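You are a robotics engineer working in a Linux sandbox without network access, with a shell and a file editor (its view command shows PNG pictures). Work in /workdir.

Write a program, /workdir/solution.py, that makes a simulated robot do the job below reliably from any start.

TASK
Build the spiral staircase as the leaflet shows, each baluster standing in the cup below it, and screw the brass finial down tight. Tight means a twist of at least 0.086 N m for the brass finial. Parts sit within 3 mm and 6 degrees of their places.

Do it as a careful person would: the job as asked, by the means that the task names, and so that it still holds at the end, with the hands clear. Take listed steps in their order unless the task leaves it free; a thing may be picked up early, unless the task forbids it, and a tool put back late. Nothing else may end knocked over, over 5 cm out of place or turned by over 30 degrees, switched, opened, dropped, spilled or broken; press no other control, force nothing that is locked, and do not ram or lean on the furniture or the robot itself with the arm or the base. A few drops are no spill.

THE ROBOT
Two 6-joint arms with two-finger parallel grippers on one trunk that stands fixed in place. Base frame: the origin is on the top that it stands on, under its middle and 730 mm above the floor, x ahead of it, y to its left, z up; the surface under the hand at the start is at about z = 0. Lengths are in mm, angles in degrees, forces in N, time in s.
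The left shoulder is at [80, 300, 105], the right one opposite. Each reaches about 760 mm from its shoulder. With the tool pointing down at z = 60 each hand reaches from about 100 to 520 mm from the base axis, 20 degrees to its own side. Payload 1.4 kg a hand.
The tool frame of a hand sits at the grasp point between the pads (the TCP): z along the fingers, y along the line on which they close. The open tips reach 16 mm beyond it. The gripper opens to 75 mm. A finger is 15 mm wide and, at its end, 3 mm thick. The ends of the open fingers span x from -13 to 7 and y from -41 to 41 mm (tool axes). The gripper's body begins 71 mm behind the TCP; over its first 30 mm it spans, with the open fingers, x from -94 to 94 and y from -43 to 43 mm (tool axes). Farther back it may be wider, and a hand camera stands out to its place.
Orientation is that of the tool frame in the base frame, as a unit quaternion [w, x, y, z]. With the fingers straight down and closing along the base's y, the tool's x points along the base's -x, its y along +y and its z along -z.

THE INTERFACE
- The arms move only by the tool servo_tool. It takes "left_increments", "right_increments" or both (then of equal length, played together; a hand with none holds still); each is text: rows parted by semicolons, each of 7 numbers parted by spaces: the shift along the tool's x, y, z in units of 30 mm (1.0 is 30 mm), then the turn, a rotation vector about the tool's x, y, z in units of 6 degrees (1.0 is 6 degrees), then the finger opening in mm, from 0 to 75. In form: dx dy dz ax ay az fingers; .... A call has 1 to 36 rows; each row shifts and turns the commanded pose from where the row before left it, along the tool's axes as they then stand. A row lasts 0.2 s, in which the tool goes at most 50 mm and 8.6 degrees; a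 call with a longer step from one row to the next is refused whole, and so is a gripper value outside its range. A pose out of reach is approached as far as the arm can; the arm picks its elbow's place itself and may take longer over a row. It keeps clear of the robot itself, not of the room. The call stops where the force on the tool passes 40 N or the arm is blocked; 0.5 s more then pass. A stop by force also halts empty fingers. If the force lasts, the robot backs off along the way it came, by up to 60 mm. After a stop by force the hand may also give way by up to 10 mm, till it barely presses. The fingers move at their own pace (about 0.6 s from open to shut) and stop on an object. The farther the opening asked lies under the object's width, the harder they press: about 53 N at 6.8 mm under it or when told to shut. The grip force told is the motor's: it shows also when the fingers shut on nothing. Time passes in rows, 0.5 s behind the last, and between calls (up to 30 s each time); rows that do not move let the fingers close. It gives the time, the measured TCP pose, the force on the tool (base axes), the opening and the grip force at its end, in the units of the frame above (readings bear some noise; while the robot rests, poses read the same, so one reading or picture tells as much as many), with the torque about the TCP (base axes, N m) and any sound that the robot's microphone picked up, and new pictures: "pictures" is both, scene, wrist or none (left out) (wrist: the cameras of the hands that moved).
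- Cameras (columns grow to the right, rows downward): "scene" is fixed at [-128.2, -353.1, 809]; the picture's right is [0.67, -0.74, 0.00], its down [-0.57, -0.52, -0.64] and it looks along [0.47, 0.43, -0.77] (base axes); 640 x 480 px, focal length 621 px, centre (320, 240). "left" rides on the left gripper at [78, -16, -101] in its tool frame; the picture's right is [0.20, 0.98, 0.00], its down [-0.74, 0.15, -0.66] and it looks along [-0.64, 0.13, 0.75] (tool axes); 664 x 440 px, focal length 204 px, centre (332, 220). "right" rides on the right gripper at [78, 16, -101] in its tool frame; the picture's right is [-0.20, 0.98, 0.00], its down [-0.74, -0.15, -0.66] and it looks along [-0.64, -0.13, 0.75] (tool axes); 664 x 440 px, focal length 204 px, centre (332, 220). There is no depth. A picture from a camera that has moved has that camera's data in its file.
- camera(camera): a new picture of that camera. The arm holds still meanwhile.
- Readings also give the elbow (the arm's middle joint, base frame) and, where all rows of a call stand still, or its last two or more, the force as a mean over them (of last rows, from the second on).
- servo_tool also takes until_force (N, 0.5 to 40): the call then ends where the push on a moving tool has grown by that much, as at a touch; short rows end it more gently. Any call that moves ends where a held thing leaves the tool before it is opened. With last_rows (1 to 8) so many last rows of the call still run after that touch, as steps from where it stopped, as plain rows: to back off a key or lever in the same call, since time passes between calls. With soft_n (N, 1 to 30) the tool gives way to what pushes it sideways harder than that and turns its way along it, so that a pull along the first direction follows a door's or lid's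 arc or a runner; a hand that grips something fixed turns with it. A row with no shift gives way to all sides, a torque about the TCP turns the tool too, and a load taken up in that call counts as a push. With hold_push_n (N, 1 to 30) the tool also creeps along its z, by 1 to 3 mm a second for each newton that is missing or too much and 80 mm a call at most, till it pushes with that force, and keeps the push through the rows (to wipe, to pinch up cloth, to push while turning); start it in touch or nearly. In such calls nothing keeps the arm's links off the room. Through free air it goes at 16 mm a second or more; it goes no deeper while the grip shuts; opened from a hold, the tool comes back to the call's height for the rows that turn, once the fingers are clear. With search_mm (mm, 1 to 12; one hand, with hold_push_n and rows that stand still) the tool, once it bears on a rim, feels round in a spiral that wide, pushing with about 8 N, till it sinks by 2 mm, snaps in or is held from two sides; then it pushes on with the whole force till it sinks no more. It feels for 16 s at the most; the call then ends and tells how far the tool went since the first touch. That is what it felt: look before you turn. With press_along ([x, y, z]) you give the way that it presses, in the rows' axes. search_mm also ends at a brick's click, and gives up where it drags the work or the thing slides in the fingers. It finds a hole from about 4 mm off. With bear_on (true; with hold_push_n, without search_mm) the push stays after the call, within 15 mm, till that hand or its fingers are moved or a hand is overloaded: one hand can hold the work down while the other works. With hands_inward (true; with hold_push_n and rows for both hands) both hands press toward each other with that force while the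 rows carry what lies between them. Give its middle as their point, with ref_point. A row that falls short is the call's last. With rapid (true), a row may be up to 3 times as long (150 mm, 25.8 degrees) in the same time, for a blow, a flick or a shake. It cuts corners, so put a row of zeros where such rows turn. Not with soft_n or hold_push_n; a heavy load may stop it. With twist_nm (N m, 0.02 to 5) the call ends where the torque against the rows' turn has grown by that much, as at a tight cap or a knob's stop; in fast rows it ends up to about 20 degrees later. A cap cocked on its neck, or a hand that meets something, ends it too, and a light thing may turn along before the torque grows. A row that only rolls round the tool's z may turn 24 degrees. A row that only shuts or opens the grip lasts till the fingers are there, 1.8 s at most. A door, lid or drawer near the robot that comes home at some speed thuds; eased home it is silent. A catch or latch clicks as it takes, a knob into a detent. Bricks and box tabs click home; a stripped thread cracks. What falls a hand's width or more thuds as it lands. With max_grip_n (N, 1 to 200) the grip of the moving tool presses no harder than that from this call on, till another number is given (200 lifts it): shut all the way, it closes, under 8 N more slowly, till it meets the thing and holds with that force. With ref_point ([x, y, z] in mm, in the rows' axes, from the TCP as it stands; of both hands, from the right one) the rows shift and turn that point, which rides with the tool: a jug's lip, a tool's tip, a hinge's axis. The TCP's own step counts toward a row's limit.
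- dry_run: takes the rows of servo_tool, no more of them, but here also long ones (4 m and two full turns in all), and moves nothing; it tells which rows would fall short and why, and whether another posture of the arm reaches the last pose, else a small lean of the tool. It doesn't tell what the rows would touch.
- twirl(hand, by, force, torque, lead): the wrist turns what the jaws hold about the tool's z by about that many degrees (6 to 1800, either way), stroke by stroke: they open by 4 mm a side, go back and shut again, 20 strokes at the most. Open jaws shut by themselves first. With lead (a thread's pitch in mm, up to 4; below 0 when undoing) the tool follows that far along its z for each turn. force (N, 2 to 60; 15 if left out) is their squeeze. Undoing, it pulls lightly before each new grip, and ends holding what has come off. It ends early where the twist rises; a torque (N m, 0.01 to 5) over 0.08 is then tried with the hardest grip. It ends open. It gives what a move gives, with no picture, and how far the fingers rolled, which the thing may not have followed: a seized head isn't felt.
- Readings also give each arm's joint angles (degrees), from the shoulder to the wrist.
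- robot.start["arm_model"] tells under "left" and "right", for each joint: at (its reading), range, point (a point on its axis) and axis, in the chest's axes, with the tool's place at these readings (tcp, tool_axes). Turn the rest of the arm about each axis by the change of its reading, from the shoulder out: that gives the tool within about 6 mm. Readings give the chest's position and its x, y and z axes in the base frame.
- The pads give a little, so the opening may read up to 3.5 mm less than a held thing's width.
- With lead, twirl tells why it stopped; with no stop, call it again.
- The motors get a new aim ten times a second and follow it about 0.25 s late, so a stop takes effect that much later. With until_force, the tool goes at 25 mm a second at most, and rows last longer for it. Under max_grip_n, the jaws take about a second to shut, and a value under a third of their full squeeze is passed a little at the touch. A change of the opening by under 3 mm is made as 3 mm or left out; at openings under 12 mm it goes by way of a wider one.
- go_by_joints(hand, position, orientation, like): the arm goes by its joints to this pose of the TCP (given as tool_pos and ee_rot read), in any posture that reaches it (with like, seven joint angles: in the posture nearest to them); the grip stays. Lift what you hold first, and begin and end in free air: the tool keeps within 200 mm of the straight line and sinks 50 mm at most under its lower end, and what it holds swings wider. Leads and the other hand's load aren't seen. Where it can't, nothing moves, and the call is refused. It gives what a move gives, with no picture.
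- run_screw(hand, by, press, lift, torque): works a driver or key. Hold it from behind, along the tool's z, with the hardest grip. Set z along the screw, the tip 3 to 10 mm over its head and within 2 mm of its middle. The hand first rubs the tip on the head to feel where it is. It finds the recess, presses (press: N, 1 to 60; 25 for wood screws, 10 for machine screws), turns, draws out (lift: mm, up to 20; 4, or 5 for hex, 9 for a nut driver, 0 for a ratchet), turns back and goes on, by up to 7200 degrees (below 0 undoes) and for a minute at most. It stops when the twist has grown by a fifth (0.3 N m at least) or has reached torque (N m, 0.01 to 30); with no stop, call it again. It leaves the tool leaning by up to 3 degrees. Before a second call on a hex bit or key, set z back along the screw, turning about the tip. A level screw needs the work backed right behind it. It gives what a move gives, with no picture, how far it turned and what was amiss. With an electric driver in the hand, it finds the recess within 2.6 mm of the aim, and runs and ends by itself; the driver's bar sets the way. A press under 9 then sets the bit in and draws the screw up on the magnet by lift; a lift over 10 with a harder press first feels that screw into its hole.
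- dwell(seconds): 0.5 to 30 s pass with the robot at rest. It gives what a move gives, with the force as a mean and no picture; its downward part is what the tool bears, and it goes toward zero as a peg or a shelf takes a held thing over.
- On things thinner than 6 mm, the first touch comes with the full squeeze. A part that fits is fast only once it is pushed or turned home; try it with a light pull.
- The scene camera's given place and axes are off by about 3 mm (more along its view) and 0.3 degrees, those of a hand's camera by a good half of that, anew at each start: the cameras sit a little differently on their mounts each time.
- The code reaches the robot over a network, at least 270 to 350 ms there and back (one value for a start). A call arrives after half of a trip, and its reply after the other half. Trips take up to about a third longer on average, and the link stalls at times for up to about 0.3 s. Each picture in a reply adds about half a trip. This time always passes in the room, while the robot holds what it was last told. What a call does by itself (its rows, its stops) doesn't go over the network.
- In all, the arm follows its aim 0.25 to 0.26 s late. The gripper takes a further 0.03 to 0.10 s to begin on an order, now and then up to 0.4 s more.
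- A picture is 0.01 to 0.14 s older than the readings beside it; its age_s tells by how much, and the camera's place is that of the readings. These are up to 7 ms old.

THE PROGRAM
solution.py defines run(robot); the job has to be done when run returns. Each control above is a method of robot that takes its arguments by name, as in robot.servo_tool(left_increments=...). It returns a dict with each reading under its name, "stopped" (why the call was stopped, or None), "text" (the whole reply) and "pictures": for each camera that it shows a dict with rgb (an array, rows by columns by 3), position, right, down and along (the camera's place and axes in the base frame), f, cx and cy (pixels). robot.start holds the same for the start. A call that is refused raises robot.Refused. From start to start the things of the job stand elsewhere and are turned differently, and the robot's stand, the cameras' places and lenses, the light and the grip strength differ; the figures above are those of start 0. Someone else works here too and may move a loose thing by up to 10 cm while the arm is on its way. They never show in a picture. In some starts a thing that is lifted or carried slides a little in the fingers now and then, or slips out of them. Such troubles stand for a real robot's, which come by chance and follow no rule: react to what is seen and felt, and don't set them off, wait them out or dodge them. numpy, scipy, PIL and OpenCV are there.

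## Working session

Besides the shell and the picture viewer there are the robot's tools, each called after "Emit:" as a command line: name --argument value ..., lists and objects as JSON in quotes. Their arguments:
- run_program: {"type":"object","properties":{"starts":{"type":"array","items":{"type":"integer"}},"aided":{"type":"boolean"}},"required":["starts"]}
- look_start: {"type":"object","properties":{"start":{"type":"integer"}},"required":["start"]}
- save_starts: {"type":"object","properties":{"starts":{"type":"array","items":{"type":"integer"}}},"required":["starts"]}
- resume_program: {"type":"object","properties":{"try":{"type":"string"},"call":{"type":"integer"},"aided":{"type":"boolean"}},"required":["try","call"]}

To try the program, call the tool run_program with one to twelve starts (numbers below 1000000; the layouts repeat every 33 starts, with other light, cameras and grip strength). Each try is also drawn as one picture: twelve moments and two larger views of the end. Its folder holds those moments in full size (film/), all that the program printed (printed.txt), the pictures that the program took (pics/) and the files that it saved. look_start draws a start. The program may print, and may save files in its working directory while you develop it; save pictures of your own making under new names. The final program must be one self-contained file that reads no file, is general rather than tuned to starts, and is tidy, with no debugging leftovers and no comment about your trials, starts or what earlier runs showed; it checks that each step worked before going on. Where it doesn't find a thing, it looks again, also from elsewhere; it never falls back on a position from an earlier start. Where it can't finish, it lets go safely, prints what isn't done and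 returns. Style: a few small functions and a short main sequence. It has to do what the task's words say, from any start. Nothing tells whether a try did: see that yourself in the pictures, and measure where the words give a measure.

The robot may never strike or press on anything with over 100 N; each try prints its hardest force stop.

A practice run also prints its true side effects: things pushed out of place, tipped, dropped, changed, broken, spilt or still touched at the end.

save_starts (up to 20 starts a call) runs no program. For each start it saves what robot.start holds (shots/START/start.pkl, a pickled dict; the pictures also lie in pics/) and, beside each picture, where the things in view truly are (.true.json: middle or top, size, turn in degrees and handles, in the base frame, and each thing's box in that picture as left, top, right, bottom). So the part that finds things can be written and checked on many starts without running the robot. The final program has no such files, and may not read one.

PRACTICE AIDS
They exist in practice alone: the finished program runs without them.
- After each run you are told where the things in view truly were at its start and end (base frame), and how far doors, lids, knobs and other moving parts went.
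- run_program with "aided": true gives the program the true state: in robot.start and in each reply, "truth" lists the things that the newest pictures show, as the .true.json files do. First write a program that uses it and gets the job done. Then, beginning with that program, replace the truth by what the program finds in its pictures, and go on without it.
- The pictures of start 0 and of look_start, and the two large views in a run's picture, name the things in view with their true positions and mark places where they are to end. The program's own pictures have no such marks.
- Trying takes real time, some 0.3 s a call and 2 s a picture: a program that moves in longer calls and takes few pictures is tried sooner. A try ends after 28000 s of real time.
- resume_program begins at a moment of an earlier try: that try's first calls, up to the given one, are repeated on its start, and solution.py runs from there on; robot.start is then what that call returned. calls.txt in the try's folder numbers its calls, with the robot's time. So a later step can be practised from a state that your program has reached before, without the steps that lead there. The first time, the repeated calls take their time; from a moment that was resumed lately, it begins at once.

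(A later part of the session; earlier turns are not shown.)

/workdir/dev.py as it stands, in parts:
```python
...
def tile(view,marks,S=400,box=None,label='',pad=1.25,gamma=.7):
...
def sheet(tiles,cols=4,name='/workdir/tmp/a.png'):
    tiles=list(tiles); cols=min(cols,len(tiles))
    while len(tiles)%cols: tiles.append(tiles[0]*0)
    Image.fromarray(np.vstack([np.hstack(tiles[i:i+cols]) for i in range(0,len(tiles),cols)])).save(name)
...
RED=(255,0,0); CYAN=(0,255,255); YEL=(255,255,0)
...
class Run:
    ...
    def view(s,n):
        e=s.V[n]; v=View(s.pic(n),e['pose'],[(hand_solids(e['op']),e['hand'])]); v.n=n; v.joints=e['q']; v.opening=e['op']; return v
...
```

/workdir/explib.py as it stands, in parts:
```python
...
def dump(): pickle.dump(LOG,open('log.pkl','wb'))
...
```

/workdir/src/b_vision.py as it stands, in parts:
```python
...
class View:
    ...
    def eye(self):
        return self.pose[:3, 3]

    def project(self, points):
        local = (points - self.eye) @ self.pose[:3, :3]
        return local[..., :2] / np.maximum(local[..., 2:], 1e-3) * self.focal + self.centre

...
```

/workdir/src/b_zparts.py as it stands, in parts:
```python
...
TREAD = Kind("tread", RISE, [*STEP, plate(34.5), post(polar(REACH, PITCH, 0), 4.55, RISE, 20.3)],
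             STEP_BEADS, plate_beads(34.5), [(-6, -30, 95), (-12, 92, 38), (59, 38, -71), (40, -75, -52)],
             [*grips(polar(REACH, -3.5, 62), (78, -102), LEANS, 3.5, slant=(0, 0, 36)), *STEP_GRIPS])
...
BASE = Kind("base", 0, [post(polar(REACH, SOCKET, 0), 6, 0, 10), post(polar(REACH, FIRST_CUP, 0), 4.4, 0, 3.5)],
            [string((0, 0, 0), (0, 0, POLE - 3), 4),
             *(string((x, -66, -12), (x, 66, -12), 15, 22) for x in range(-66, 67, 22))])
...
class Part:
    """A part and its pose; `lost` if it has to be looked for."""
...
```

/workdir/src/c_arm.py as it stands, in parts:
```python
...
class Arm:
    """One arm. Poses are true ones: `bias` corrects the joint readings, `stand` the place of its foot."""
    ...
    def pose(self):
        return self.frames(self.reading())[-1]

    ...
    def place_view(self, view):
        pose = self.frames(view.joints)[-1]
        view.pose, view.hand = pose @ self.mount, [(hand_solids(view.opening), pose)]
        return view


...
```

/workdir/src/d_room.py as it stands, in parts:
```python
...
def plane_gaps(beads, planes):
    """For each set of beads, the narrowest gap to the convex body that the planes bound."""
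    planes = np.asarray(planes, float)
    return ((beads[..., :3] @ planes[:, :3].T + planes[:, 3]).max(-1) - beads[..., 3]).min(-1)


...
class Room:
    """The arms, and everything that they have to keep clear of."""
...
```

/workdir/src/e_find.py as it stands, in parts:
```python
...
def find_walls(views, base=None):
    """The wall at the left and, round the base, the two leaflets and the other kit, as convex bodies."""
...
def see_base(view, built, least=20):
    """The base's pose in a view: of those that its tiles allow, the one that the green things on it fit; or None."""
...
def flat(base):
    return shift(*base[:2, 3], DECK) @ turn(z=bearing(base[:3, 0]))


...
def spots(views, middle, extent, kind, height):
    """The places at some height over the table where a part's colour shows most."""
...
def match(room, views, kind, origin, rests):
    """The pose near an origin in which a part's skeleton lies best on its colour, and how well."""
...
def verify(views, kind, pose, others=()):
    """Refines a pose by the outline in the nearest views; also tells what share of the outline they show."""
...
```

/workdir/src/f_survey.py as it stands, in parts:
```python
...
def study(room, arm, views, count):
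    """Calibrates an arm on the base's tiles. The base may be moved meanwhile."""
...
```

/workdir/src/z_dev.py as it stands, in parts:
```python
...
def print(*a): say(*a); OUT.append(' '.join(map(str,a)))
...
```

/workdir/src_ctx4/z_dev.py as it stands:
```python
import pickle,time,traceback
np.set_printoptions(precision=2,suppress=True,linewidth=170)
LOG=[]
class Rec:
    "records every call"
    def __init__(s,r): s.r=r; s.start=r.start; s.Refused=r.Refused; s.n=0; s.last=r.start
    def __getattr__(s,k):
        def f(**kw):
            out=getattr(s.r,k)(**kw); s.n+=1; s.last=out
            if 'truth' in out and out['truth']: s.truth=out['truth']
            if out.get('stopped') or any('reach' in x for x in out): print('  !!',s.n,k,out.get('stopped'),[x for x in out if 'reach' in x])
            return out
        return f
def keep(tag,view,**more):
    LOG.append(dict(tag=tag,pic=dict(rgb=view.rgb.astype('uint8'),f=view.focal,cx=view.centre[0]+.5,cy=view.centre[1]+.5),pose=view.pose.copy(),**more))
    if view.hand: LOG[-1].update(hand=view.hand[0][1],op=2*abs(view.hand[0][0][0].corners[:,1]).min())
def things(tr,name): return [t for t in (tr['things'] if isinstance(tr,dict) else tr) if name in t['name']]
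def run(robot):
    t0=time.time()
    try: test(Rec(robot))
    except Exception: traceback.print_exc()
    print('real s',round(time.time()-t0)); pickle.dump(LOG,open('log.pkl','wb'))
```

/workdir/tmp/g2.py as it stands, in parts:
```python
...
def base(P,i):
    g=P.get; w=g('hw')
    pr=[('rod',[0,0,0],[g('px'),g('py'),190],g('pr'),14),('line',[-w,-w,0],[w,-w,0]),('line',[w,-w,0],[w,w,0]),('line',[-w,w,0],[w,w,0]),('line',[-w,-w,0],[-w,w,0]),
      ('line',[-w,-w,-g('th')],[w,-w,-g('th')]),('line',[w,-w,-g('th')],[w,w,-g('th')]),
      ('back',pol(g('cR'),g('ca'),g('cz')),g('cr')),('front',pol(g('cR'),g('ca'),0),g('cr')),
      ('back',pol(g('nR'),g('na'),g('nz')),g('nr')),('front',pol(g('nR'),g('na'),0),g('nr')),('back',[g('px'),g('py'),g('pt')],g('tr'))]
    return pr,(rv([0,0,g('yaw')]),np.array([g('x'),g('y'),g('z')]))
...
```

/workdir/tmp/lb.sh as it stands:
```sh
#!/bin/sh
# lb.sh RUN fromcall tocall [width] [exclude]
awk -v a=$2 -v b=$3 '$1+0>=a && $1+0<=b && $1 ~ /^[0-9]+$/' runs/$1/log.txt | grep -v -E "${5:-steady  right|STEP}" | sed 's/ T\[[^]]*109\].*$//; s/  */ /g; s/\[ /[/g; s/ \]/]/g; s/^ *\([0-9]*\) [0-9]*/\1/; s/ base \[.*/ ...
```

View /workdir/runs/040_start6/film.png

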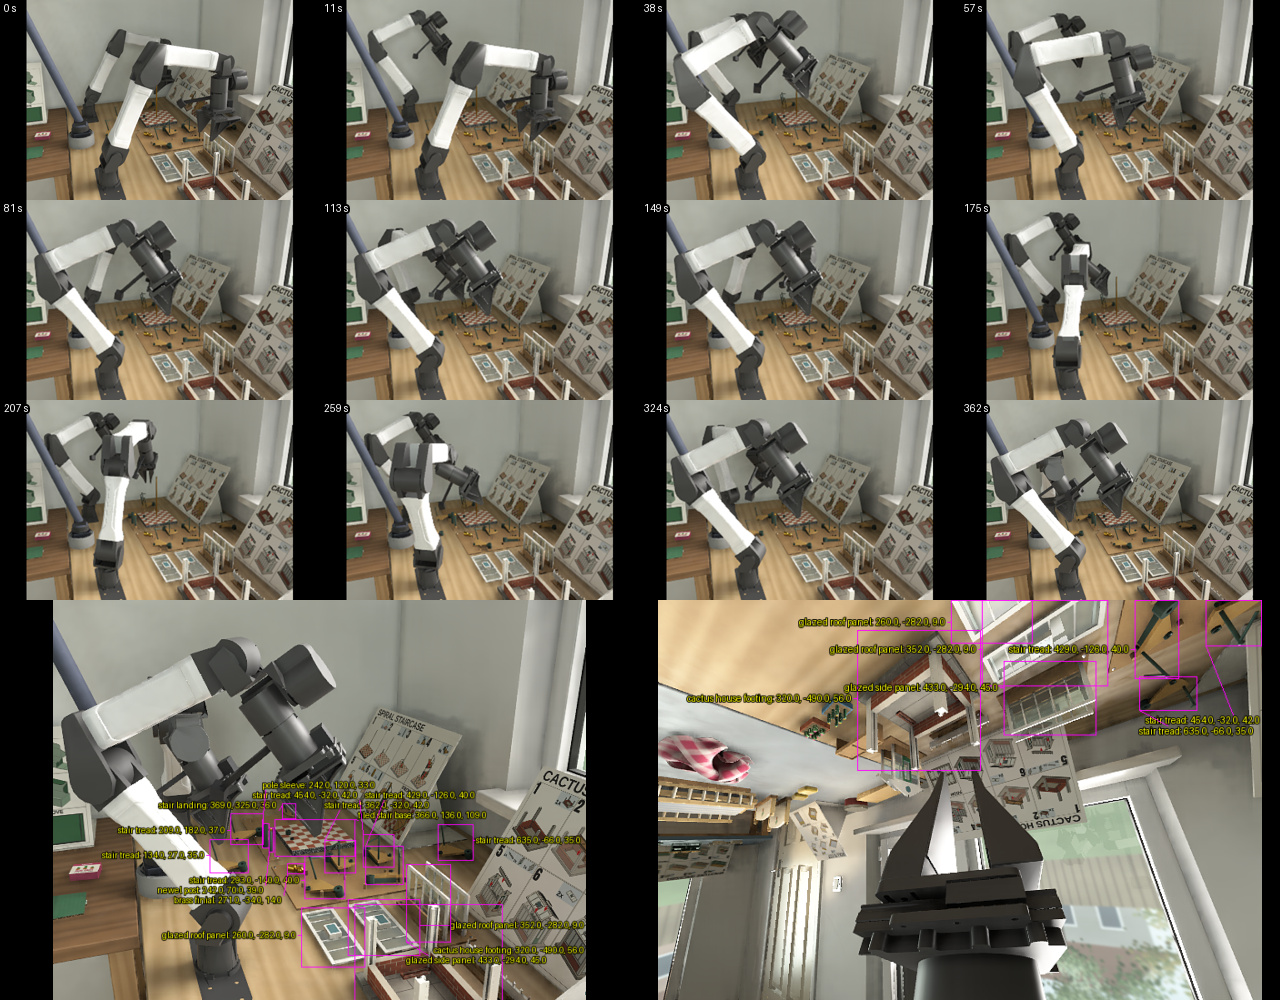

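```bash
cd /workdir && cat dev.py | head -80; sed -n 1,110p src/z_dev.py | cut -c1-230; head -8 runs/037_start6/log.txt | cut -c1-200
```

```text
import sys,glob,pickle,json,time
from PIL import Image
for _f in sorted(glob.glob('/workdir/src/[a-y]_*.py')): exec(compile(open(_f).read(),_f,'exec'))
np.set_printoptions(precision=2,suppress=True,linewidth=180)
def truth(s): 
    return json.load(open(f'/workdir/shots/{s}/pics/000_scene.true.json'))['things']
def tile(view,marks,S=400,box=None,label='',pad=1.25,gamma=.7):
    "marks: list of (world points or pixels, colour)"
    U=[(view.project(m) if m.shape[-1]==3 else m,c) for m,c in marks]
    if box is None:
        u=U[0][0]; lo,hi=np.clip(u.min(0),0,None),np.minimum(u.max(0),view.rgb.shape[1::-1]); w=max((hi-lo).max(),10)*pad+6; o=(lo+hi)/2-w/2
    else: o=np.array(box[:2],float); w=box[2]
    z=S/w
    im=cv2.warpAffine(np.float32(view.rgb),np.array([[z,0,-o[0]*z],[0,z,-o[1]*z]]),(S,S),flags=cv2.INTER_CUBIC)/255.
    im=np.ascontiguousarray((np.clip(im/max(np.percentile(im,99),.1),0,1)**gamma*255).astype('uint8'))
    for u,c in U:
        if c is not None:
            for p in np.clip((u-o)*z,-99,9999): cv2.circle(im,(int(round(p[0])),int(round(p[1]))),1,c,-1)
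    if view.focal<300: im=np.ascontiguousarray(im[::-1,::-1])
    cv2.putText(im,str(label),(4,14),0,.5,(0,0,255),1); return im
def sheet(tiles,cols=4,name='/workdir/tmp/a.png'):
    tiles=list(tiles); cols=min(cols,len(tiles))
    while len(tiles)%cols: tiles.append(tiles[0]*0)
    Image.fromarray(np.vstack([np.hstack(tiles[i:i+cols]) for i in range(0,len(tiles),cols)])).save(name)
def contour(view,shape,pose,others=()): return place(pose,outline(view.eye,shape,pose,[*others,*view.hand])[0])
RED=(255,0,0); CYAN=(0,255,255); YEL=(255,255,0)
def logs(run):
    L=pickle.load(open(glob.glob('/workdir/runs/%s*'%run)[0]+'/log.pkl','rb'))
    for e in L:
        if 'pic' in e: e['view']=View(e['pic'],e['pose'],[(hand_solids(e['op']),e['hand'])] if 'hand' in e else ())
    return L
def ortho(view,x0=-100,x1=750,y0=-400,y1=850,res=1.,z=0):
    X,Y=np.meshgrid(np.arange(x1,x0,-res),np.arange(y1,y0,-res),indexing='ij'); P=np.dstack([X,Y,0*X+z]); u=view.project(P)
    im=sample(view.rgb,u); im[((P-view.eye)@view.pose[:3,2]<10)]=0; im=np.ascontiguousarray(im.astype('uint8'))
    for x in range(int(np.ceil(x0/100))*100,x1,100): cv2.line(im,(0,int((x1-x)/res)),(9999,int((x1-x)/res)),(0,255,255),1); cv2.putText(im,str(x),(2,int((x1-x)/res)-2),0,.4,(255,0,0),1)
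    for y in range(int(np.ceil(y0/100))*100,y1,100): cv2.line(im,(int((y1-y)/res),0),(int((y1-y)/res),9999),(0,255,255),1); cv2.putText(im,str(y),(int((y1-y)/res)+2,12),0,.4,(255,0,0),1)
    return im
def views(s):
    E,tb=pickle.load(open('/workdir/tmp/views_%d.pkl'%s,'rb'))
    for e in E: e['view']=View(e['pic'],e['pose'],[(hand_solids(round(e['op'])),e['hand'])] if 'hand' in e else ())
    return E,tb
KINDS=dict(tread=TREAD,landing=LANDING,sleeve=SLEEVE,newel=NEWEL,finial=FINIAL,base=BASE)
class Run:
    "a run of the dev build: its log and pictures"
    def __init__(s,name):
        s.dir=glob.glob('/workdir/runs/%s'%name)[0]; s.L=pickle.load(open(s.dir+'/log.pkl','rb')); s.V={e['n']:e for e in s.L if e['tag']=='view'}; s.T=[e for e in s.L if e['tag']=='trace']; s.files=dict(zip(list(s.V)[::-1],sorted((f[:-4] for f in glob.glob(s.dir+'/pics/*t.png')),key=lambda f:-int(f.split('/')[-1].split('_')[0]))))
    def pic(s,n):
        f=s.files[n]; assert f.endswith(n[1]); p=json.load(open(f+'.json')); p['rgb']=np.array(Image.open(f+'.png').convert('RGB')); return p
    def view(s,n):
        e=s.V[n]; v=View(s.pic(n),e['pose'],[(hand_solids(e['op']),e['hand'])]); v.n=n; v.joints=e['q']; v.opening=e['op']; return v
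    def room(s,n=None):
        e=[e for e in s.L if e['tag']=='state' and (n is None or e['n']>=n)][0]; S=pickle.loads(e['blob']); part=lambda p:p and Part(KINDS[p[0]],p[1],p[2]); room=Room.__new__(Room); room.dice=np.random.default_rng(0); room.margin=3; room.failures=Counter(); room.shunned=[]; arms=[]
        for d in S['arms']:
            a=Arm.__new__(Arm); a.threaded=False; a.mishaps=0; a.__dict__.update(d); a.load=part(d['load']); a.grasp=d.get('grasp',a.load and a.load.pose); a.hold=a.load and (Grip(*d['hold']) if isinstance(d['hold'],tuple) else a.load.kind.grips[d['hold']]); arms.append(a)
        room.left,room.right=room.arms=tuple(arms); room.loose=[part(p) for p in S['loose']]; room.built=[part(p) for p in S['built']]; room.walls=S['walls']; room.mast=MAST; room.n=e['n']; return room
    def views(s,room,lo=0,hi=None):
        out=[]
        for n in s.V:
            if lo<=n[0]<=(room.n if hi is None else hi): v=s.view(n); v.arm=room.arms[n[1]=='right']; out.append(v.arm.place_view(v))
        return out
    def show(s,calls,S=320,cols=4,pad=1.5):
        out=[]
        for n in [n for n in s.V if n[0] in calls]:
            v=s.view(n); T=[e for e in s.T if e['n']==n][-3:]; M=[]
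            for e in T:
                v.pose=e['vpose']; so=[post((0,0,0),2.7,-e['len'],0,BRASS)] if e['kind']=='rod' else KINDS[e['kind']].solids
                M+=[(contour(v,so,e['fit']),RED),(contour(v,so,e['prior'])[::3],CYAN)]
            out.append(tile(v,[(np.vstack([m for m,_ in M]),None),*M],S,label='%d%s %s'%(n[0],n[1][0],' '.join('%.2f'%e['share'] for e in T)),pad=pad) if M else tile(v,[],S,box=(0,-112,664),label=n))
        sheet(out,cols)


# ======== development only
import pickle,time,traceback,base64,builtins
np.set_printoptions(precision=1,suppress=True,linewidth=200)
LOG=[]; TXT=open('log.txt','w'); KINDS=dict(tread=TREAD,landing=LANDING,sleeve=SLEEVE,newel=NEWEL,finial=FINIAL,base=BASE); NAME={v:k for k,v in KINDS.items()}
class Rec:
    def __init__(s,r): s.r=r; s.start=r.start; s.Refused=r.Refused; s.n=0; s.last=r.start; s.truth=[]
    def __getattr__(s,k):
        def f(**kw):
            out=getattr(s.r,k)(**kw); s.n+=1; s.last=out if 'time_s' in out else s.last
            if out.get('truth'): t=out['truth']; s.truth=[x for x in (t['things'] if isinstance(t,dict) else t) if any(w in x['name'] for w in KINDS)]
            odd={x:out[x] for x in out if not x.startswith(('left_','right_','chest','time','text','stopped','pictures','truth','arm_model','taken','stops so','left j','right j')) or 'reach' in x}
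            if out.get('stopped') or odd: say('  !!',k,str(out.get('stopped'))[:90],str(odd)[:150])
            return out
        return f
def say(*a): builtins.print('%4d %5.0f'%(REC.n,REC.last.get('time_s',0)),*a,file=TXT,flush=True)
def print(*a): say(*a); OUT.append(' '.join(map(str,a)))
OUT=[]
def gname(g):
    h=g.held; return '~'*(h is not g)+'%s%.0f/%.0f'%('h' if h.width==17.7 else 'e' if h.width==28.4 else 'b' if h.cost else '',bearing(h.pose[:3,1])-90,np.degrees(np.arctan2(-h.pose[2,0],-h.pose[2,2])))
def brief(x):
    if isinstance(x,Part): return '%s@%s'%(NAME[x.kind],x.pose[:3,3].round())
    if isinstance(x,Grip): return gname(x)
    if isinstance(x,(Arm,Kind)): return x.name
    if isinstance(x,np.ndarray): return str(x[:3,3]) if x.shape==(4,4) else str(x) if x.size<7 else '..'
    if isinstance(x,(tuple,list)): return '('+' '.join(map(brief,x))+')' if len(x)<5 else '..'
    if isinstance(x,(float,np.floating)): return '%.1f'%x
    return '' if isinstance(x,(Room,Plan,View)) else str(x)
def spy(name,before=True,after=None):
    f=globals()[name]
    def g(*a,**k):
        if before: say(name,*map(brief,a))
        r=f(*a,**k)
        if after: after(r,*a)
        return r
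    globals()[name]=g
_look=Arm.look
def look(arm):
    v=_look(arm); v.n=(REC.n,arm.name); LOG.append(dict(tag='view',n=v.n,pose=v.pose,hand=v.hand[0][1],op=v.opening,q=v.joints,truth=REC.truth)); return v
Arm.look=look
_settle=Arm.settle
def settle(arm,*a,**k):
    _settle(arm,*a,**k); LOG.append(dict(tag='rest',n=REC.n,arm=arm.name,aim=arm.aim,sent=arm.sent,q=arm.reading(),lag=(arm.pose()-arm.goal())[:3,3],load=bool(arm.load)))
Arm.settle=settle
_follow=Arm.follow; LAGS=[]
def follow(arm,path,**k):
    _follow(arm,path,**k)
    if len(path)<=5 and len(path)>1: LAGS.append('%.0f'%(arm.pose()-arm.goal())[2,3])
Arm.follow=follow
spy('lower',False,lambda r,room,seat,way:(say('   lags',*LAGS,'way',way[[0,-1]].round().tolist()),LAGS.clear()))
SHARES=[]
def traced(r,view,solids,pose,doubt,reach=0,others=()):
    if hasattr(view,'n'):
        k=next((n for n,x in KINDS.items() if x.solids is solids or x.at_rest is solids or x.seated is solids),'rod'); SHARES.append('%s%s%.2f'%(view.n[1][0].upper(),k[0],r[1]))
        LOG.append(dict(tag='trace',n=view.n,kind=k,prior=pose,fit=r[0],share=r[1],vpose=view.pose,hand=view.hand[0][1],op=view.opening,len=-solids[0].corners[:,2].min()))
spy('trace',False,traced)
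def shares(): s=' '.join(SHARES[-4:]); SHARES.clear(); return s
def lag(arm): return 'lag%s'%(arm.pose()-arm.goal())[:3,3]
def inhand(arm): d=arm.hold.pose@arm.load.pose; return 'hand%s%s w%.1f'%(d[:3,3],rotation(d),arm.width())
def true(kind,near):
    T=[t for t in REC.truth if NAME[kind] in t['name']]
    if not T: return ''
    t=min(T,key=lambda t:norm(np.array(t['centre'])-near)); return 'T%s y%d t%d'%(np.array(t['centre']).astype(int),t['yaw'],t['tilt'])
CEN={TREAD:(29.5,6.4,36.5),LANDING:(29.5,21,36.5),SLEEVE:(0,0,28),NEWEL:(0,0,34),FINIAL:(0,0,17),BASE:(0,0,95)}
def versus(kind,pose): c=place(pose,CEN[kind]); return '%s %s y%.0f %s'%(NAME[kind],c,bearing(pose[:3,0]),true(kind,c))
for _n in ('put_down','restage','thread','lower','set_home','set_aside','touch_down','search','relocate','tighten','steady','study'): spy(_n)
spy('take',True,lambda r,room,arm,*a:say('   took',inhand(arm),shares()))
spy('refit',False,lambda r,room,arm,part,*a:say('   refit',r,versus(part.kind,part.pose),lag(arm),shares()))
spy('sight_load',False,lambda r,room,*a:say('   sight',(inv(r[0])@room.left.pose()@room.left.load.pose)[:3,3],'a%.1f'%r[1][2],inhand(room.left),lag(room.left),shares(),'base',room.base[:2,3],true(BASE,0)))
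spy('accept',False,lambda r,room,part,seat:say('   accept',part not in room.loose,(inv(seat)@part.pose)[:3,3],rotation(inv(seat)@part.pose),versus(part.kind,part.pose),shares()))
spy('find_axis',False,lambda r,room:say('   axis gap %.1f'%r,versus(FINIAL,room.built[-1].pose),true(BASE,0),shares()))
spy('stroke',False,lambda r,arm,poses,*a:say('   stroke',len(poses),r,lag(arm)))
spy('find_parts',False,lambda r,room,*a:say('   found; missing',[k.name for k in set(ORDER) if room.missing(k)>0]))
def surveyed(r,room):
    say('walls',np.array([*(w[0][3] for w in room.walls),room.walls[1][1][3]]),'base',room.base[:3,3],'%.0f'%bearing(room.base[:3,0]))
    for a in room.arms: say(a.name,a.bias,a.stand[:3,3],rotation(a.stand))
    REC.truth=list({tuple(t['centre']):t for e in LOG if e['tag']=='view' for t in e['truth']}.values())
    for p in room.parts: say('   ',versus(p.kind,p.pose))
spy('survey',False,surveyed)
def freeze(room):
    part=lambda p:p and (NAME[p.kind],p.pose.copy(),p.lost)
    arms=[{**{k:v for k,v in a.__dict__.items() if k not in('robot','reply','load','hold')},'load':part(a.load),'hold':a.load and (a.load.kind.grips.index(a.hold) if a.hold in a.load.kind.grips else (a.hold.pose,a.hold.width,a.hol
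    return pickle.dumps(dict(arms=arms,loose=[part(p) for p in room.loose],built=[part(p) for p in room.built],walls=room.walls,n=REC.n))
def thaw(robot,blob):
    S=pickle.loads(blob); part=lambda p:p and Part(KINDS[p[0]],p[1],p[2]); room=Room.__new__(Room); room.robot=robot; room.dice=np.random.default_rng(0); room.failures=Counter(); room.shunned=[]; room.margin=3; arms=[]
    for d in S['arms']:
        a=Arm.__new__(Arm); a.mishaps=0; a.threaded=False; a.__dict__.update(d); a.robot=robot; a.reply=robot.start; a.load=part(d['load']); a.grasp=d.get('grasp',a.load and a.load.pose); a.hold=a.load and (Grip(*d['hold']) if isi
    room.left,room.right=room.arms=tuple(arms); room.loose=[part(p) for p in S['loose']]; room.built=[part(p) for p in S['built']]; room.walls=S['walls']; robot.n=S['n']; return room
_attempt=attempt
class Enough(Exception): pass
LIMIT=99; TROUBLES=99
def attempt(room,step,*a):
    LOG.append(dict(tag='state',n=REC.n,blob=freeze(room))); say('STEP',len(room.built),*map(brief,a),'cpu %.0f mem %d'%(time.process_time(),__import__('resource').getrusage(0).ru_maxrss/1e3)); ROOM[:]=[room]
    if len(room.built)>LIMIT or sum(o.startswith('Trouble') for o in OUT)>=TROUBLES: raise Enough
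    return _attempt(room,step,*a)
_run=run; ROOM=[]; STATE=None
def run(robot):
    global REC
    t0=time.time(); REC=Rec(robot)
    try:
        if STATE: build(thaw(REC,base64.b64decode(STATE)))
        else: _run(REC)
    except Enough: pass
    except Exception: say(traceback.format_exc()); OUT.append(traceback.format_exc()[-150:])
    builtins.print('built',len(ROOM[0].built)-1 if ROOM else None,'real',round(time.time()-t0),'troubles',sum(o.startswith('Trouble') for o in OUT),OUT[-1:]); pickle.dump(LOG,open('log.pkl','wb'))
def stack(tag):
    T=sorted([t for t in REC.truth if t['centre'][2]>45],key=lambda t:t['centre'][2]); b=[t for t in T if 'base' in t['name']]
    if b: say('   STACK',tag,b[0]['centre'][:2],b[0]['yaw'],*('%s%d:%d/%d'%(t['name'].split()[-1][0],t['centre'][2],wrap(t['yaw']-b[0]['yaw']+75-30*round((t['centre'][2]-50)/17)) if 'stair' in t['name'] else t['yaw'],t['tilt']) fo
for _n in ('find_axis','untwist'): spy(_n,False,lambda r,*a,_n=_n:stack(_n))
  23    45 study  left (   ) 10
  57   144 study  right .. 5
  74   193    found; missing ['tread']
  86   243    found; missing []
  86   243 walls [454.  538.6 538.6 196.  204.  346.    8. ] base [384.6 143.6  14. ] -88
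  86   243 left [-1.7 -0.1 -0.2  4.8 -0.6 -1.6] [32.9 -1.8 -8.1] [ 0.1 -0.2  0. ]
  86   243 right [ 2.3  0.8  0.1 -1.3  1.8 -1.2] [29.3 -1.5 -1. ] [-0.6 -1.1  0. ]
  86   243     base [384.6 143.6 109. ] y-88 T[366 136 109] y-89 t0
```

```bash
cd /workdir && export OMP_NUM_THREADS=1 && cat > tmp/s25.py <<'E'
from dev import *
R=Run('040_start6'); out=[]
for n in R.V:
    if n[0]<60: continue
    v=R.view(n); P=np.array([[653,-59,10.]]); u=v.project(P)[0]
    d=norm(P[0]-v.eye)
    print(n,u.round(),round(d),v.eye.round())
    if 0<u[0]<664 and 0<u[1]<440 and (P[0]-v.eye)@v.pose[:3,2]>0: out.append(tile(v,[(P,RED)],250,box=(u[0]-50,u[1]-50,100),label='%s %d'%(n,d)))
sheet(out,5)
E
python tmp/s25.py 2>&1 | cut -c1-150 || true; PYTHONPATH=$PYTHONPATH:/workdir python tmp/s25.py 2>&1 | cut -c1-150
```

```text
(61, 'left') [143. 154.] 437 [277. -31. 230.]
(64, 'left') [318. 223.] 659 [138. 240. 291.]
(70, 'right') [270. 187.] 536 [190. 165. 159.]
(73, 'right') [-2654. -1322.] 271 [ 440. -117.  167.]
(76, 'right') [144. 165.] 637 [  47. -115.  198.]
(79, 'right') [-193.  119.] 395 [ 282. -118.  133.]
(82, 'right') [ 86. 122.] 483 [249. -28. 272.]
(85, 'right') [236. 192.] 490 [203.  71. 155.]
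(91, 'right') [418.  79.] 270 [442.  15. 161.]
(94, 'right') [405.  78.] 497 [188. -91. 180.]
(97, 'right') [333. 150.] 267 [ 501. -211.  169.]
(103, 'left') [347. 256.] 665 [ 39. 109. 202.]
(106, 'left') [2238.  -53.] 498 [274. 230. 154.]
(109, 'left') [478. 232.] 626 [159. 244. 248.]
(115, 'left') [21. 69.] 550 [164. 114. 192.]
(119, 'left') [-63751204. -59723533.] 429 [419. 233. 219.]
(122, 'left') [-121.   20.] 511 [230. 200. 133.]
(61, 'left') [143. 154.] 437 [277. -31. 230.]
(64, 'left') [318. 223.] 659 [138. 240. 291.]
(70, 'right') [270. 187.] 536 [190. 165. 159.]
(73, 'right') [-2654. -1322.] 271 [ 440. -117.  167.]
(76, 'right') [144. 165.] 637 [  47. -115.  198.]
(79, 'right') [-193.  119.] 395 [ 282. -118.  133.]
(82, 'right') [ 86. 122.] 483 [249. -28. 272.]
(85, 'right') [236. 192.] 490 [203.  71. 155.]
(91, 'right') [418.  79.] 270 [442.  15. 161.]
(94, 'right') [405.  78.] 497 [188. -91. 180.]
(97, 'right') [333. 150.] 267 [ 501. -211.  169.]
(103, 'left') [347. 256.] 665 [ 39. 109. 202.]
(106, 'left') [2238.  -53.] 498 [274. 230. 154.]
(109, 'left') [478. 232.] 626 [159. 244. 248.]
(115, 'left') [21. 69.] 550 [164. 114. 192.]
(119, 'left') [-63751204. -59723533.] 429 [419. 233. 219.]
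(122, 'left') [-121.   20.] 511 [230. 200. 133.]
```

View /workdir/tmp/a.png

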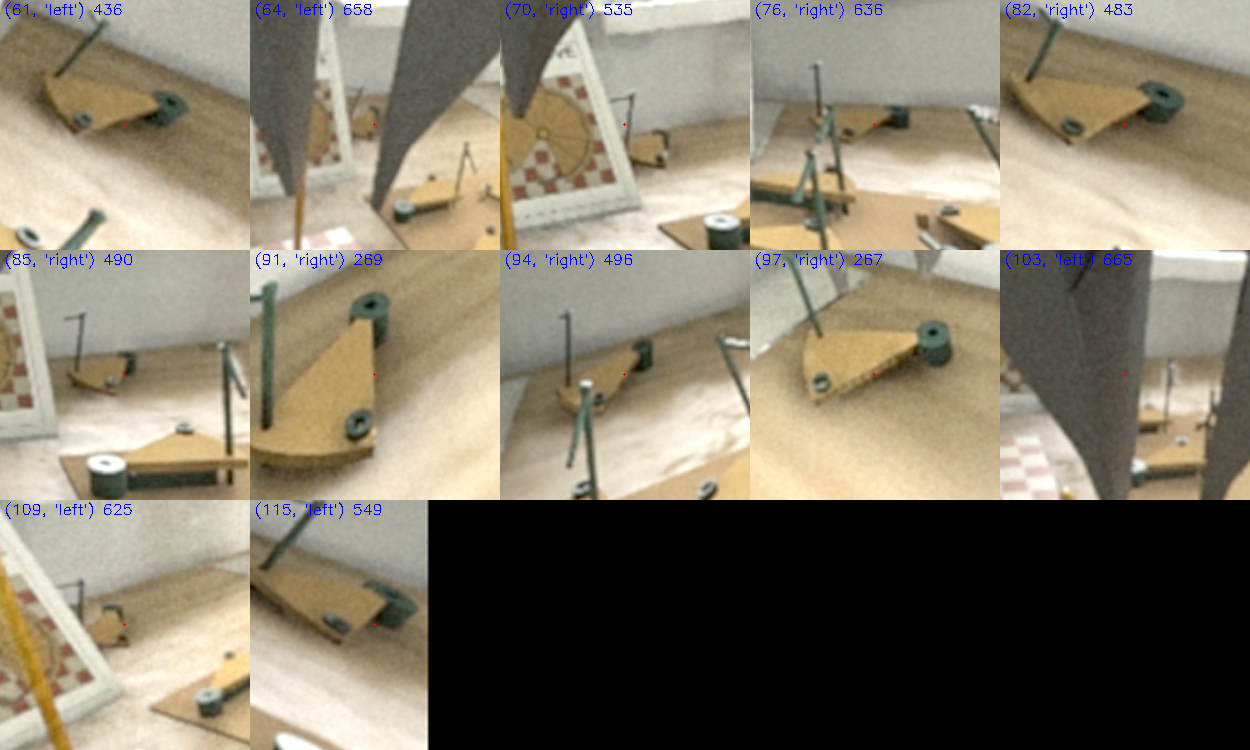

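```bash
cd /workdir && export OMP_NUM_THREADS=1 && cat > tmp/replay.py <<'E'
from dev import *
def replay(name,upto=999):
    "the room after the survey's calibration, from a run's pictures"
    R=Run(name); room=Room.__new__(Room); room.dice=np.random.default_rng(0); room.margin=3; room.failures=Counter(); room.shunned=[]; room.loose=[]; room.built=[]; room.walls=[]; arms=[]
    for nm in ('left','right'):
        a=Arm.__new__(Arm); a.name=nm; a.side=1 if nm=='left' else -1; a.root=np.array([60,300*a.side,0]); a.bias=np.zeros(6); a.stand=np.eye(4); a.load=a.hold=None; a.opening=20; a.mishaps=0
        e=[R.V[n] for n in R.V if n[1]==nm][0]; a.mount=a.given_mount=inv(e['hand'])@e['pose']; a.aim=e['q']; arms.append(a)
    room.left,room.right=room.arms=tuple(arms)
    L=open(R.dir+'/log.txt').read().splitlines(); s1,s2=[int(l.split()[0]) for l in L if ' study ' in l]; s3=[int(l.split()[0]) for l in L if 'found; missing' in l][0]
    def vs(lo,hi):
        out=[]
        for n in R.V:
            if lo<=n[0]<=hi: v=R.view(n); v.arm=room.arms[n[1]=='right']; out.append(v.arm.place_view(v))
        return out
    views=vs(0,s1); base=next(s for v in views for s in [see_base(v,[])] if s is not None); room.built.append(Part(BASE,flat(base)))
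    room.park=lambda a:None
    for arm,count,lo,hi in ((room.left,10,s1+1,s2),(room.right,5,s2+1,s3)):
        globals()['tour']=study.__globals__['tour']=lambda *a:iter(vs(lo,hi))
        study(room,arm,views,count)
    room.walls=find_walls([v.arm.place_view(v) for v in views],room.base)
    return R,room,views,vs(s3+1,upto)
E
cat > tmp/s26.py <<'E'
exec(open('tmp/replay.py').read())
R,room,views,more=replay('040_start6',99)
print(room.base[:3,3],[w for w in room.walls])
pickle.dump(0,open('tmp/x.pkl','wb'))
V=views+more
pl=spots(V,room.base[:2,3],450,TREAD,10); print(len(pl)); 
near=norm(pl[:,:2]-[653,-59],axis=1)<70
print(pl[near],np.flatnonzero(near),[plane_gaps(np.pad(pl[near],((0,0),(0,1)))[:,None],w) for w in room.walls])
for s in pl[near]:
    g,sc=match(room,V,TREAD,[*s[:2],2],TREAD.rests[:2]); print(s,g[:3,3],sc,verify(V,TREAD,g)[1])
E
python tmp/s26.py 2>&1 | cut -c1-600
```

```text
[384.04 143.92  14.  ] [[(0, -1, 0, np.float64(458.0))], [(-1, 0, 0.22, np.float64(538.039852639276)), (0, -1, 0, np.float64(6.0)), (0, 0, 1, -275)], [(-1, 0, 0.22, np.float64(538.039852639276)), (0, 1, 0, np.float64(247.0))], [(0, 1, 0, np.float64(192.0)), (-1, 0, 0, np.float64(228.03985263927598)), (0, 0, 1, -20)], [(0, 1, 0, np.float64(200.0)), (-1, 0, 0, np.float64(413.039852639276)), (0, 0, 1, -88)], [(0, 1, 0, np.float64(342.0)), (-1, 0, 0, np.float64(228.03985263927598)), (0, 0, 1, -155)]]
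166
[[684.04 -75.08  10.  ]
 [633.04 -42.08  10.  ]
 [639.04 -15.08  10.  ]] [ 10  19 148] [array([533.08, 500.08, 473.08]), array([81.08, 48.08, 21.08]), array([171.92, 204.92, 231.92]), array([116.92, 149.92, 176.92]), array([124.92, 157.92, 184.92]), array([266.92, 299.92, 326.92])]
[684.04 -75.08  10.  ] [684.61 -74.68   3.51] 0.29519369317887817 0.9408687655523099
[633.04 -42.08  10.  ] [635.85 -38.13   2.87] 0.19832029662618367 0.0
[639.04 -15.08  10.  ] [636.71 -12.58   2.29] 0.18162036357257363 0.2618565036328194
```

```bash
cd /workdir && sh tmp/lb.sh 040_start14 355 400 170; echo; sh tmp/lb.sh 040_start1 490 610 190
```

```text
356 sight [0 0 141] a125 hand[1 0 0][-0 -0 0] w3 lag[0 1 -0] Lt0.73 Lr0.89
358 sight [-0 0 123] a125 hand[1 0 0][-0 0 0] w3 lag[0 1 -1] Lt0.76 Lr0.88
358 lower [422 108 82] ..
368 lags -0 -2 1 -1 0 -0 -0 1 -0 way [[125.0, 125], [7.0, 125]]
368 set_home 125.0
369 sight [-0 0 6] a125 hand[0 -0 -0][0 0 -0] w3 lag[-0 0 1] Lt0.79 Lt0.91
373 accept False [-0 -0 -1] [-1 3 125] tread [421 138 116] y82 T[415 139 118] y81 t2 Lt0.74 Lt0.87
373 take left tread@[422 108 81] -102/70 True
377 refit True tread [423 139 118] y80 T[415 139 118] y81 t2 lag[-0 0 -2] Lt0.88
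379 refit True tread [426 137 120] y85 T[415 139 118] y81 t2 lag[-1 0 -4] Lt0.52
382 refit True tread [425 136 121] y88 T[415 139 118] y81 t2 lag[0 -0 1] Lt0.59
386 took hand[3 -2 0][-1 -1 -1] w2 Lt0.59 Lt0.39 Lt0.32 Lt0.43
386 lower [422 107 82] ..
386 Trouble: row 1 steps farther than a row can; nothing moved.
386 steady left
389 sight [-0 0 4] a124 hand[3 -4 -0][-14 -0 -6] w2 lag[-1 -1 -2] Lt0.38 Lt0.34 Lt0.19 Lt0.81
389 lower [423 108 82] ..
398 lags -1 -0 1 2 2 4 5 3 way [[5.0, 126], [7.0, 55]]
398 set_home 55.0
399 sight [-0 0 9] a60 hand[1 -5 1][-14 1 -0] w2 lag[-0 1 2] Lt0.84 Lt0.88

498 lags -1 0 -1 -1 -1 -1 -1 0 -0 way [[125.0, 5], [7.0, 0]]
498 set_home 0.0
499 sight [0 -0 8] a0 hand[0 -2 -0][1 -0 0] w3 lag[-0 -0 1] Lt0.79 Lt0.82
503 accept True [0 -0 0] [-1 1 -0] tread [349 438 118] y134 T[350 433 118] y134 t2 Lt0.84 Lt0.79
505 restage left tread@[135 468 1] h-210/20 [176 585 2]
505 take left tread@[135 468 1] h-210/20
509 refit True tread [113 441 34] y-161 T[111 435 35] y-160 t17 lag[-0 0 -0] Lt0.78
511 refit True tread [111 440 34] y-161 T[111 435 35] y-160 t17 lag[-1 -0 -0] Lt0.81
515 refit True tread [111 439 32] y-161 T[112 435 35] y-160 t17 lag[-3 -3 3] Lt0.80
519 !! servo_tool stopped in row 1 (left hand): the force on the tool passed its limit at 43 N (the readings {}
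519 Trouble: the left arm was stopped: stopped in row 1 (left hand): the force on the tool passed its limit at 43 N (the readings are from after the stop); the commanded pose is now the meas
519 steady left
525 restage left tread@[135 465 -0] h-210/-0 [176 585 2]
525 take left tread@[135 465 -0] h-210/-0
529 refit True tread [115 453 34] y-161 T[118 447 35] y-160 t17 lag[0 -0 0] Lt0.76
531 refit True tread [114 452 34] y-161 T[118 447 35] y-160 t17 lag[-0 -0 -0] Lt0.80
535 refit True tread [113 452 34] y-160 T[118 448 35] y-160 t17 lag[-2 -1 3] Lt0.77
540 Trouble: the tread has slipped from the left hand.
540 steady left
544 refit False tread [114 449 33] y-160 T[115 465 35] y-158 t17 lag[-1 -3 -12] Lt0.21
545 search tread [92 451 38]
564 found; missing []
564 found; missing []
564 take left tread@[134 496 2] e-192/30 False
568 refit True tread [117 474 35] y-159 T[115 465 35] y-158 t17 lag[-0 0 -0] Lt0.27 Lt0.69 Lt0.39 Lt0.81
570 refit True tread [117 472 34] y-159 T[115 465 35] y-158 t17 lag[0 0 -0] Lt0.84
572 refit True tread [116 472 35] y-158 T[115 465 35] y-158 t17 lag[0 -0 -1] Lt0.95
577 took hand[-1 0 0][-0 0 -2] w26 Lt0.87
577 thread 50.0
581 sight [-2 -0 130] a46 hand[-2 4 0][-0 1 -5] w25 lag[-0 0 -1] Lt0.93 Lr0.96
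584 sight [2 1 120] a50 hand[-2 4 1][-0 1 -5] w25 lag[-0 0 -0] Lt0.95 Lr0.98
587 sight [-1 -0 126] a50 hand[-2 4 1][-0 1 -5] w25 lag[-0 -0 -0] Lt0.91 Lr0.96
590 sight [-1 -1 108] a49 hand[-5 5 3][0 4 -6] w25 lag[0 1 0] Lt0.90 Lr0.97
590 lower [375 421 99] ..
601 lags -0 0 2 1 1 13 1 1 8 way [[108.0, 50], [7.0, 25]]
601 set_home 25.0
602 sight [0 -0 17] a15 hand[-1 17 4][0 4 -17] w24 lag[-0 7 7] Lt0.85 Lt0.87
603 Trouble: the tread has slipped from the left hand.
603 steady left
604 Not done: row 1 steps farther than a row can; nothing moved.
```

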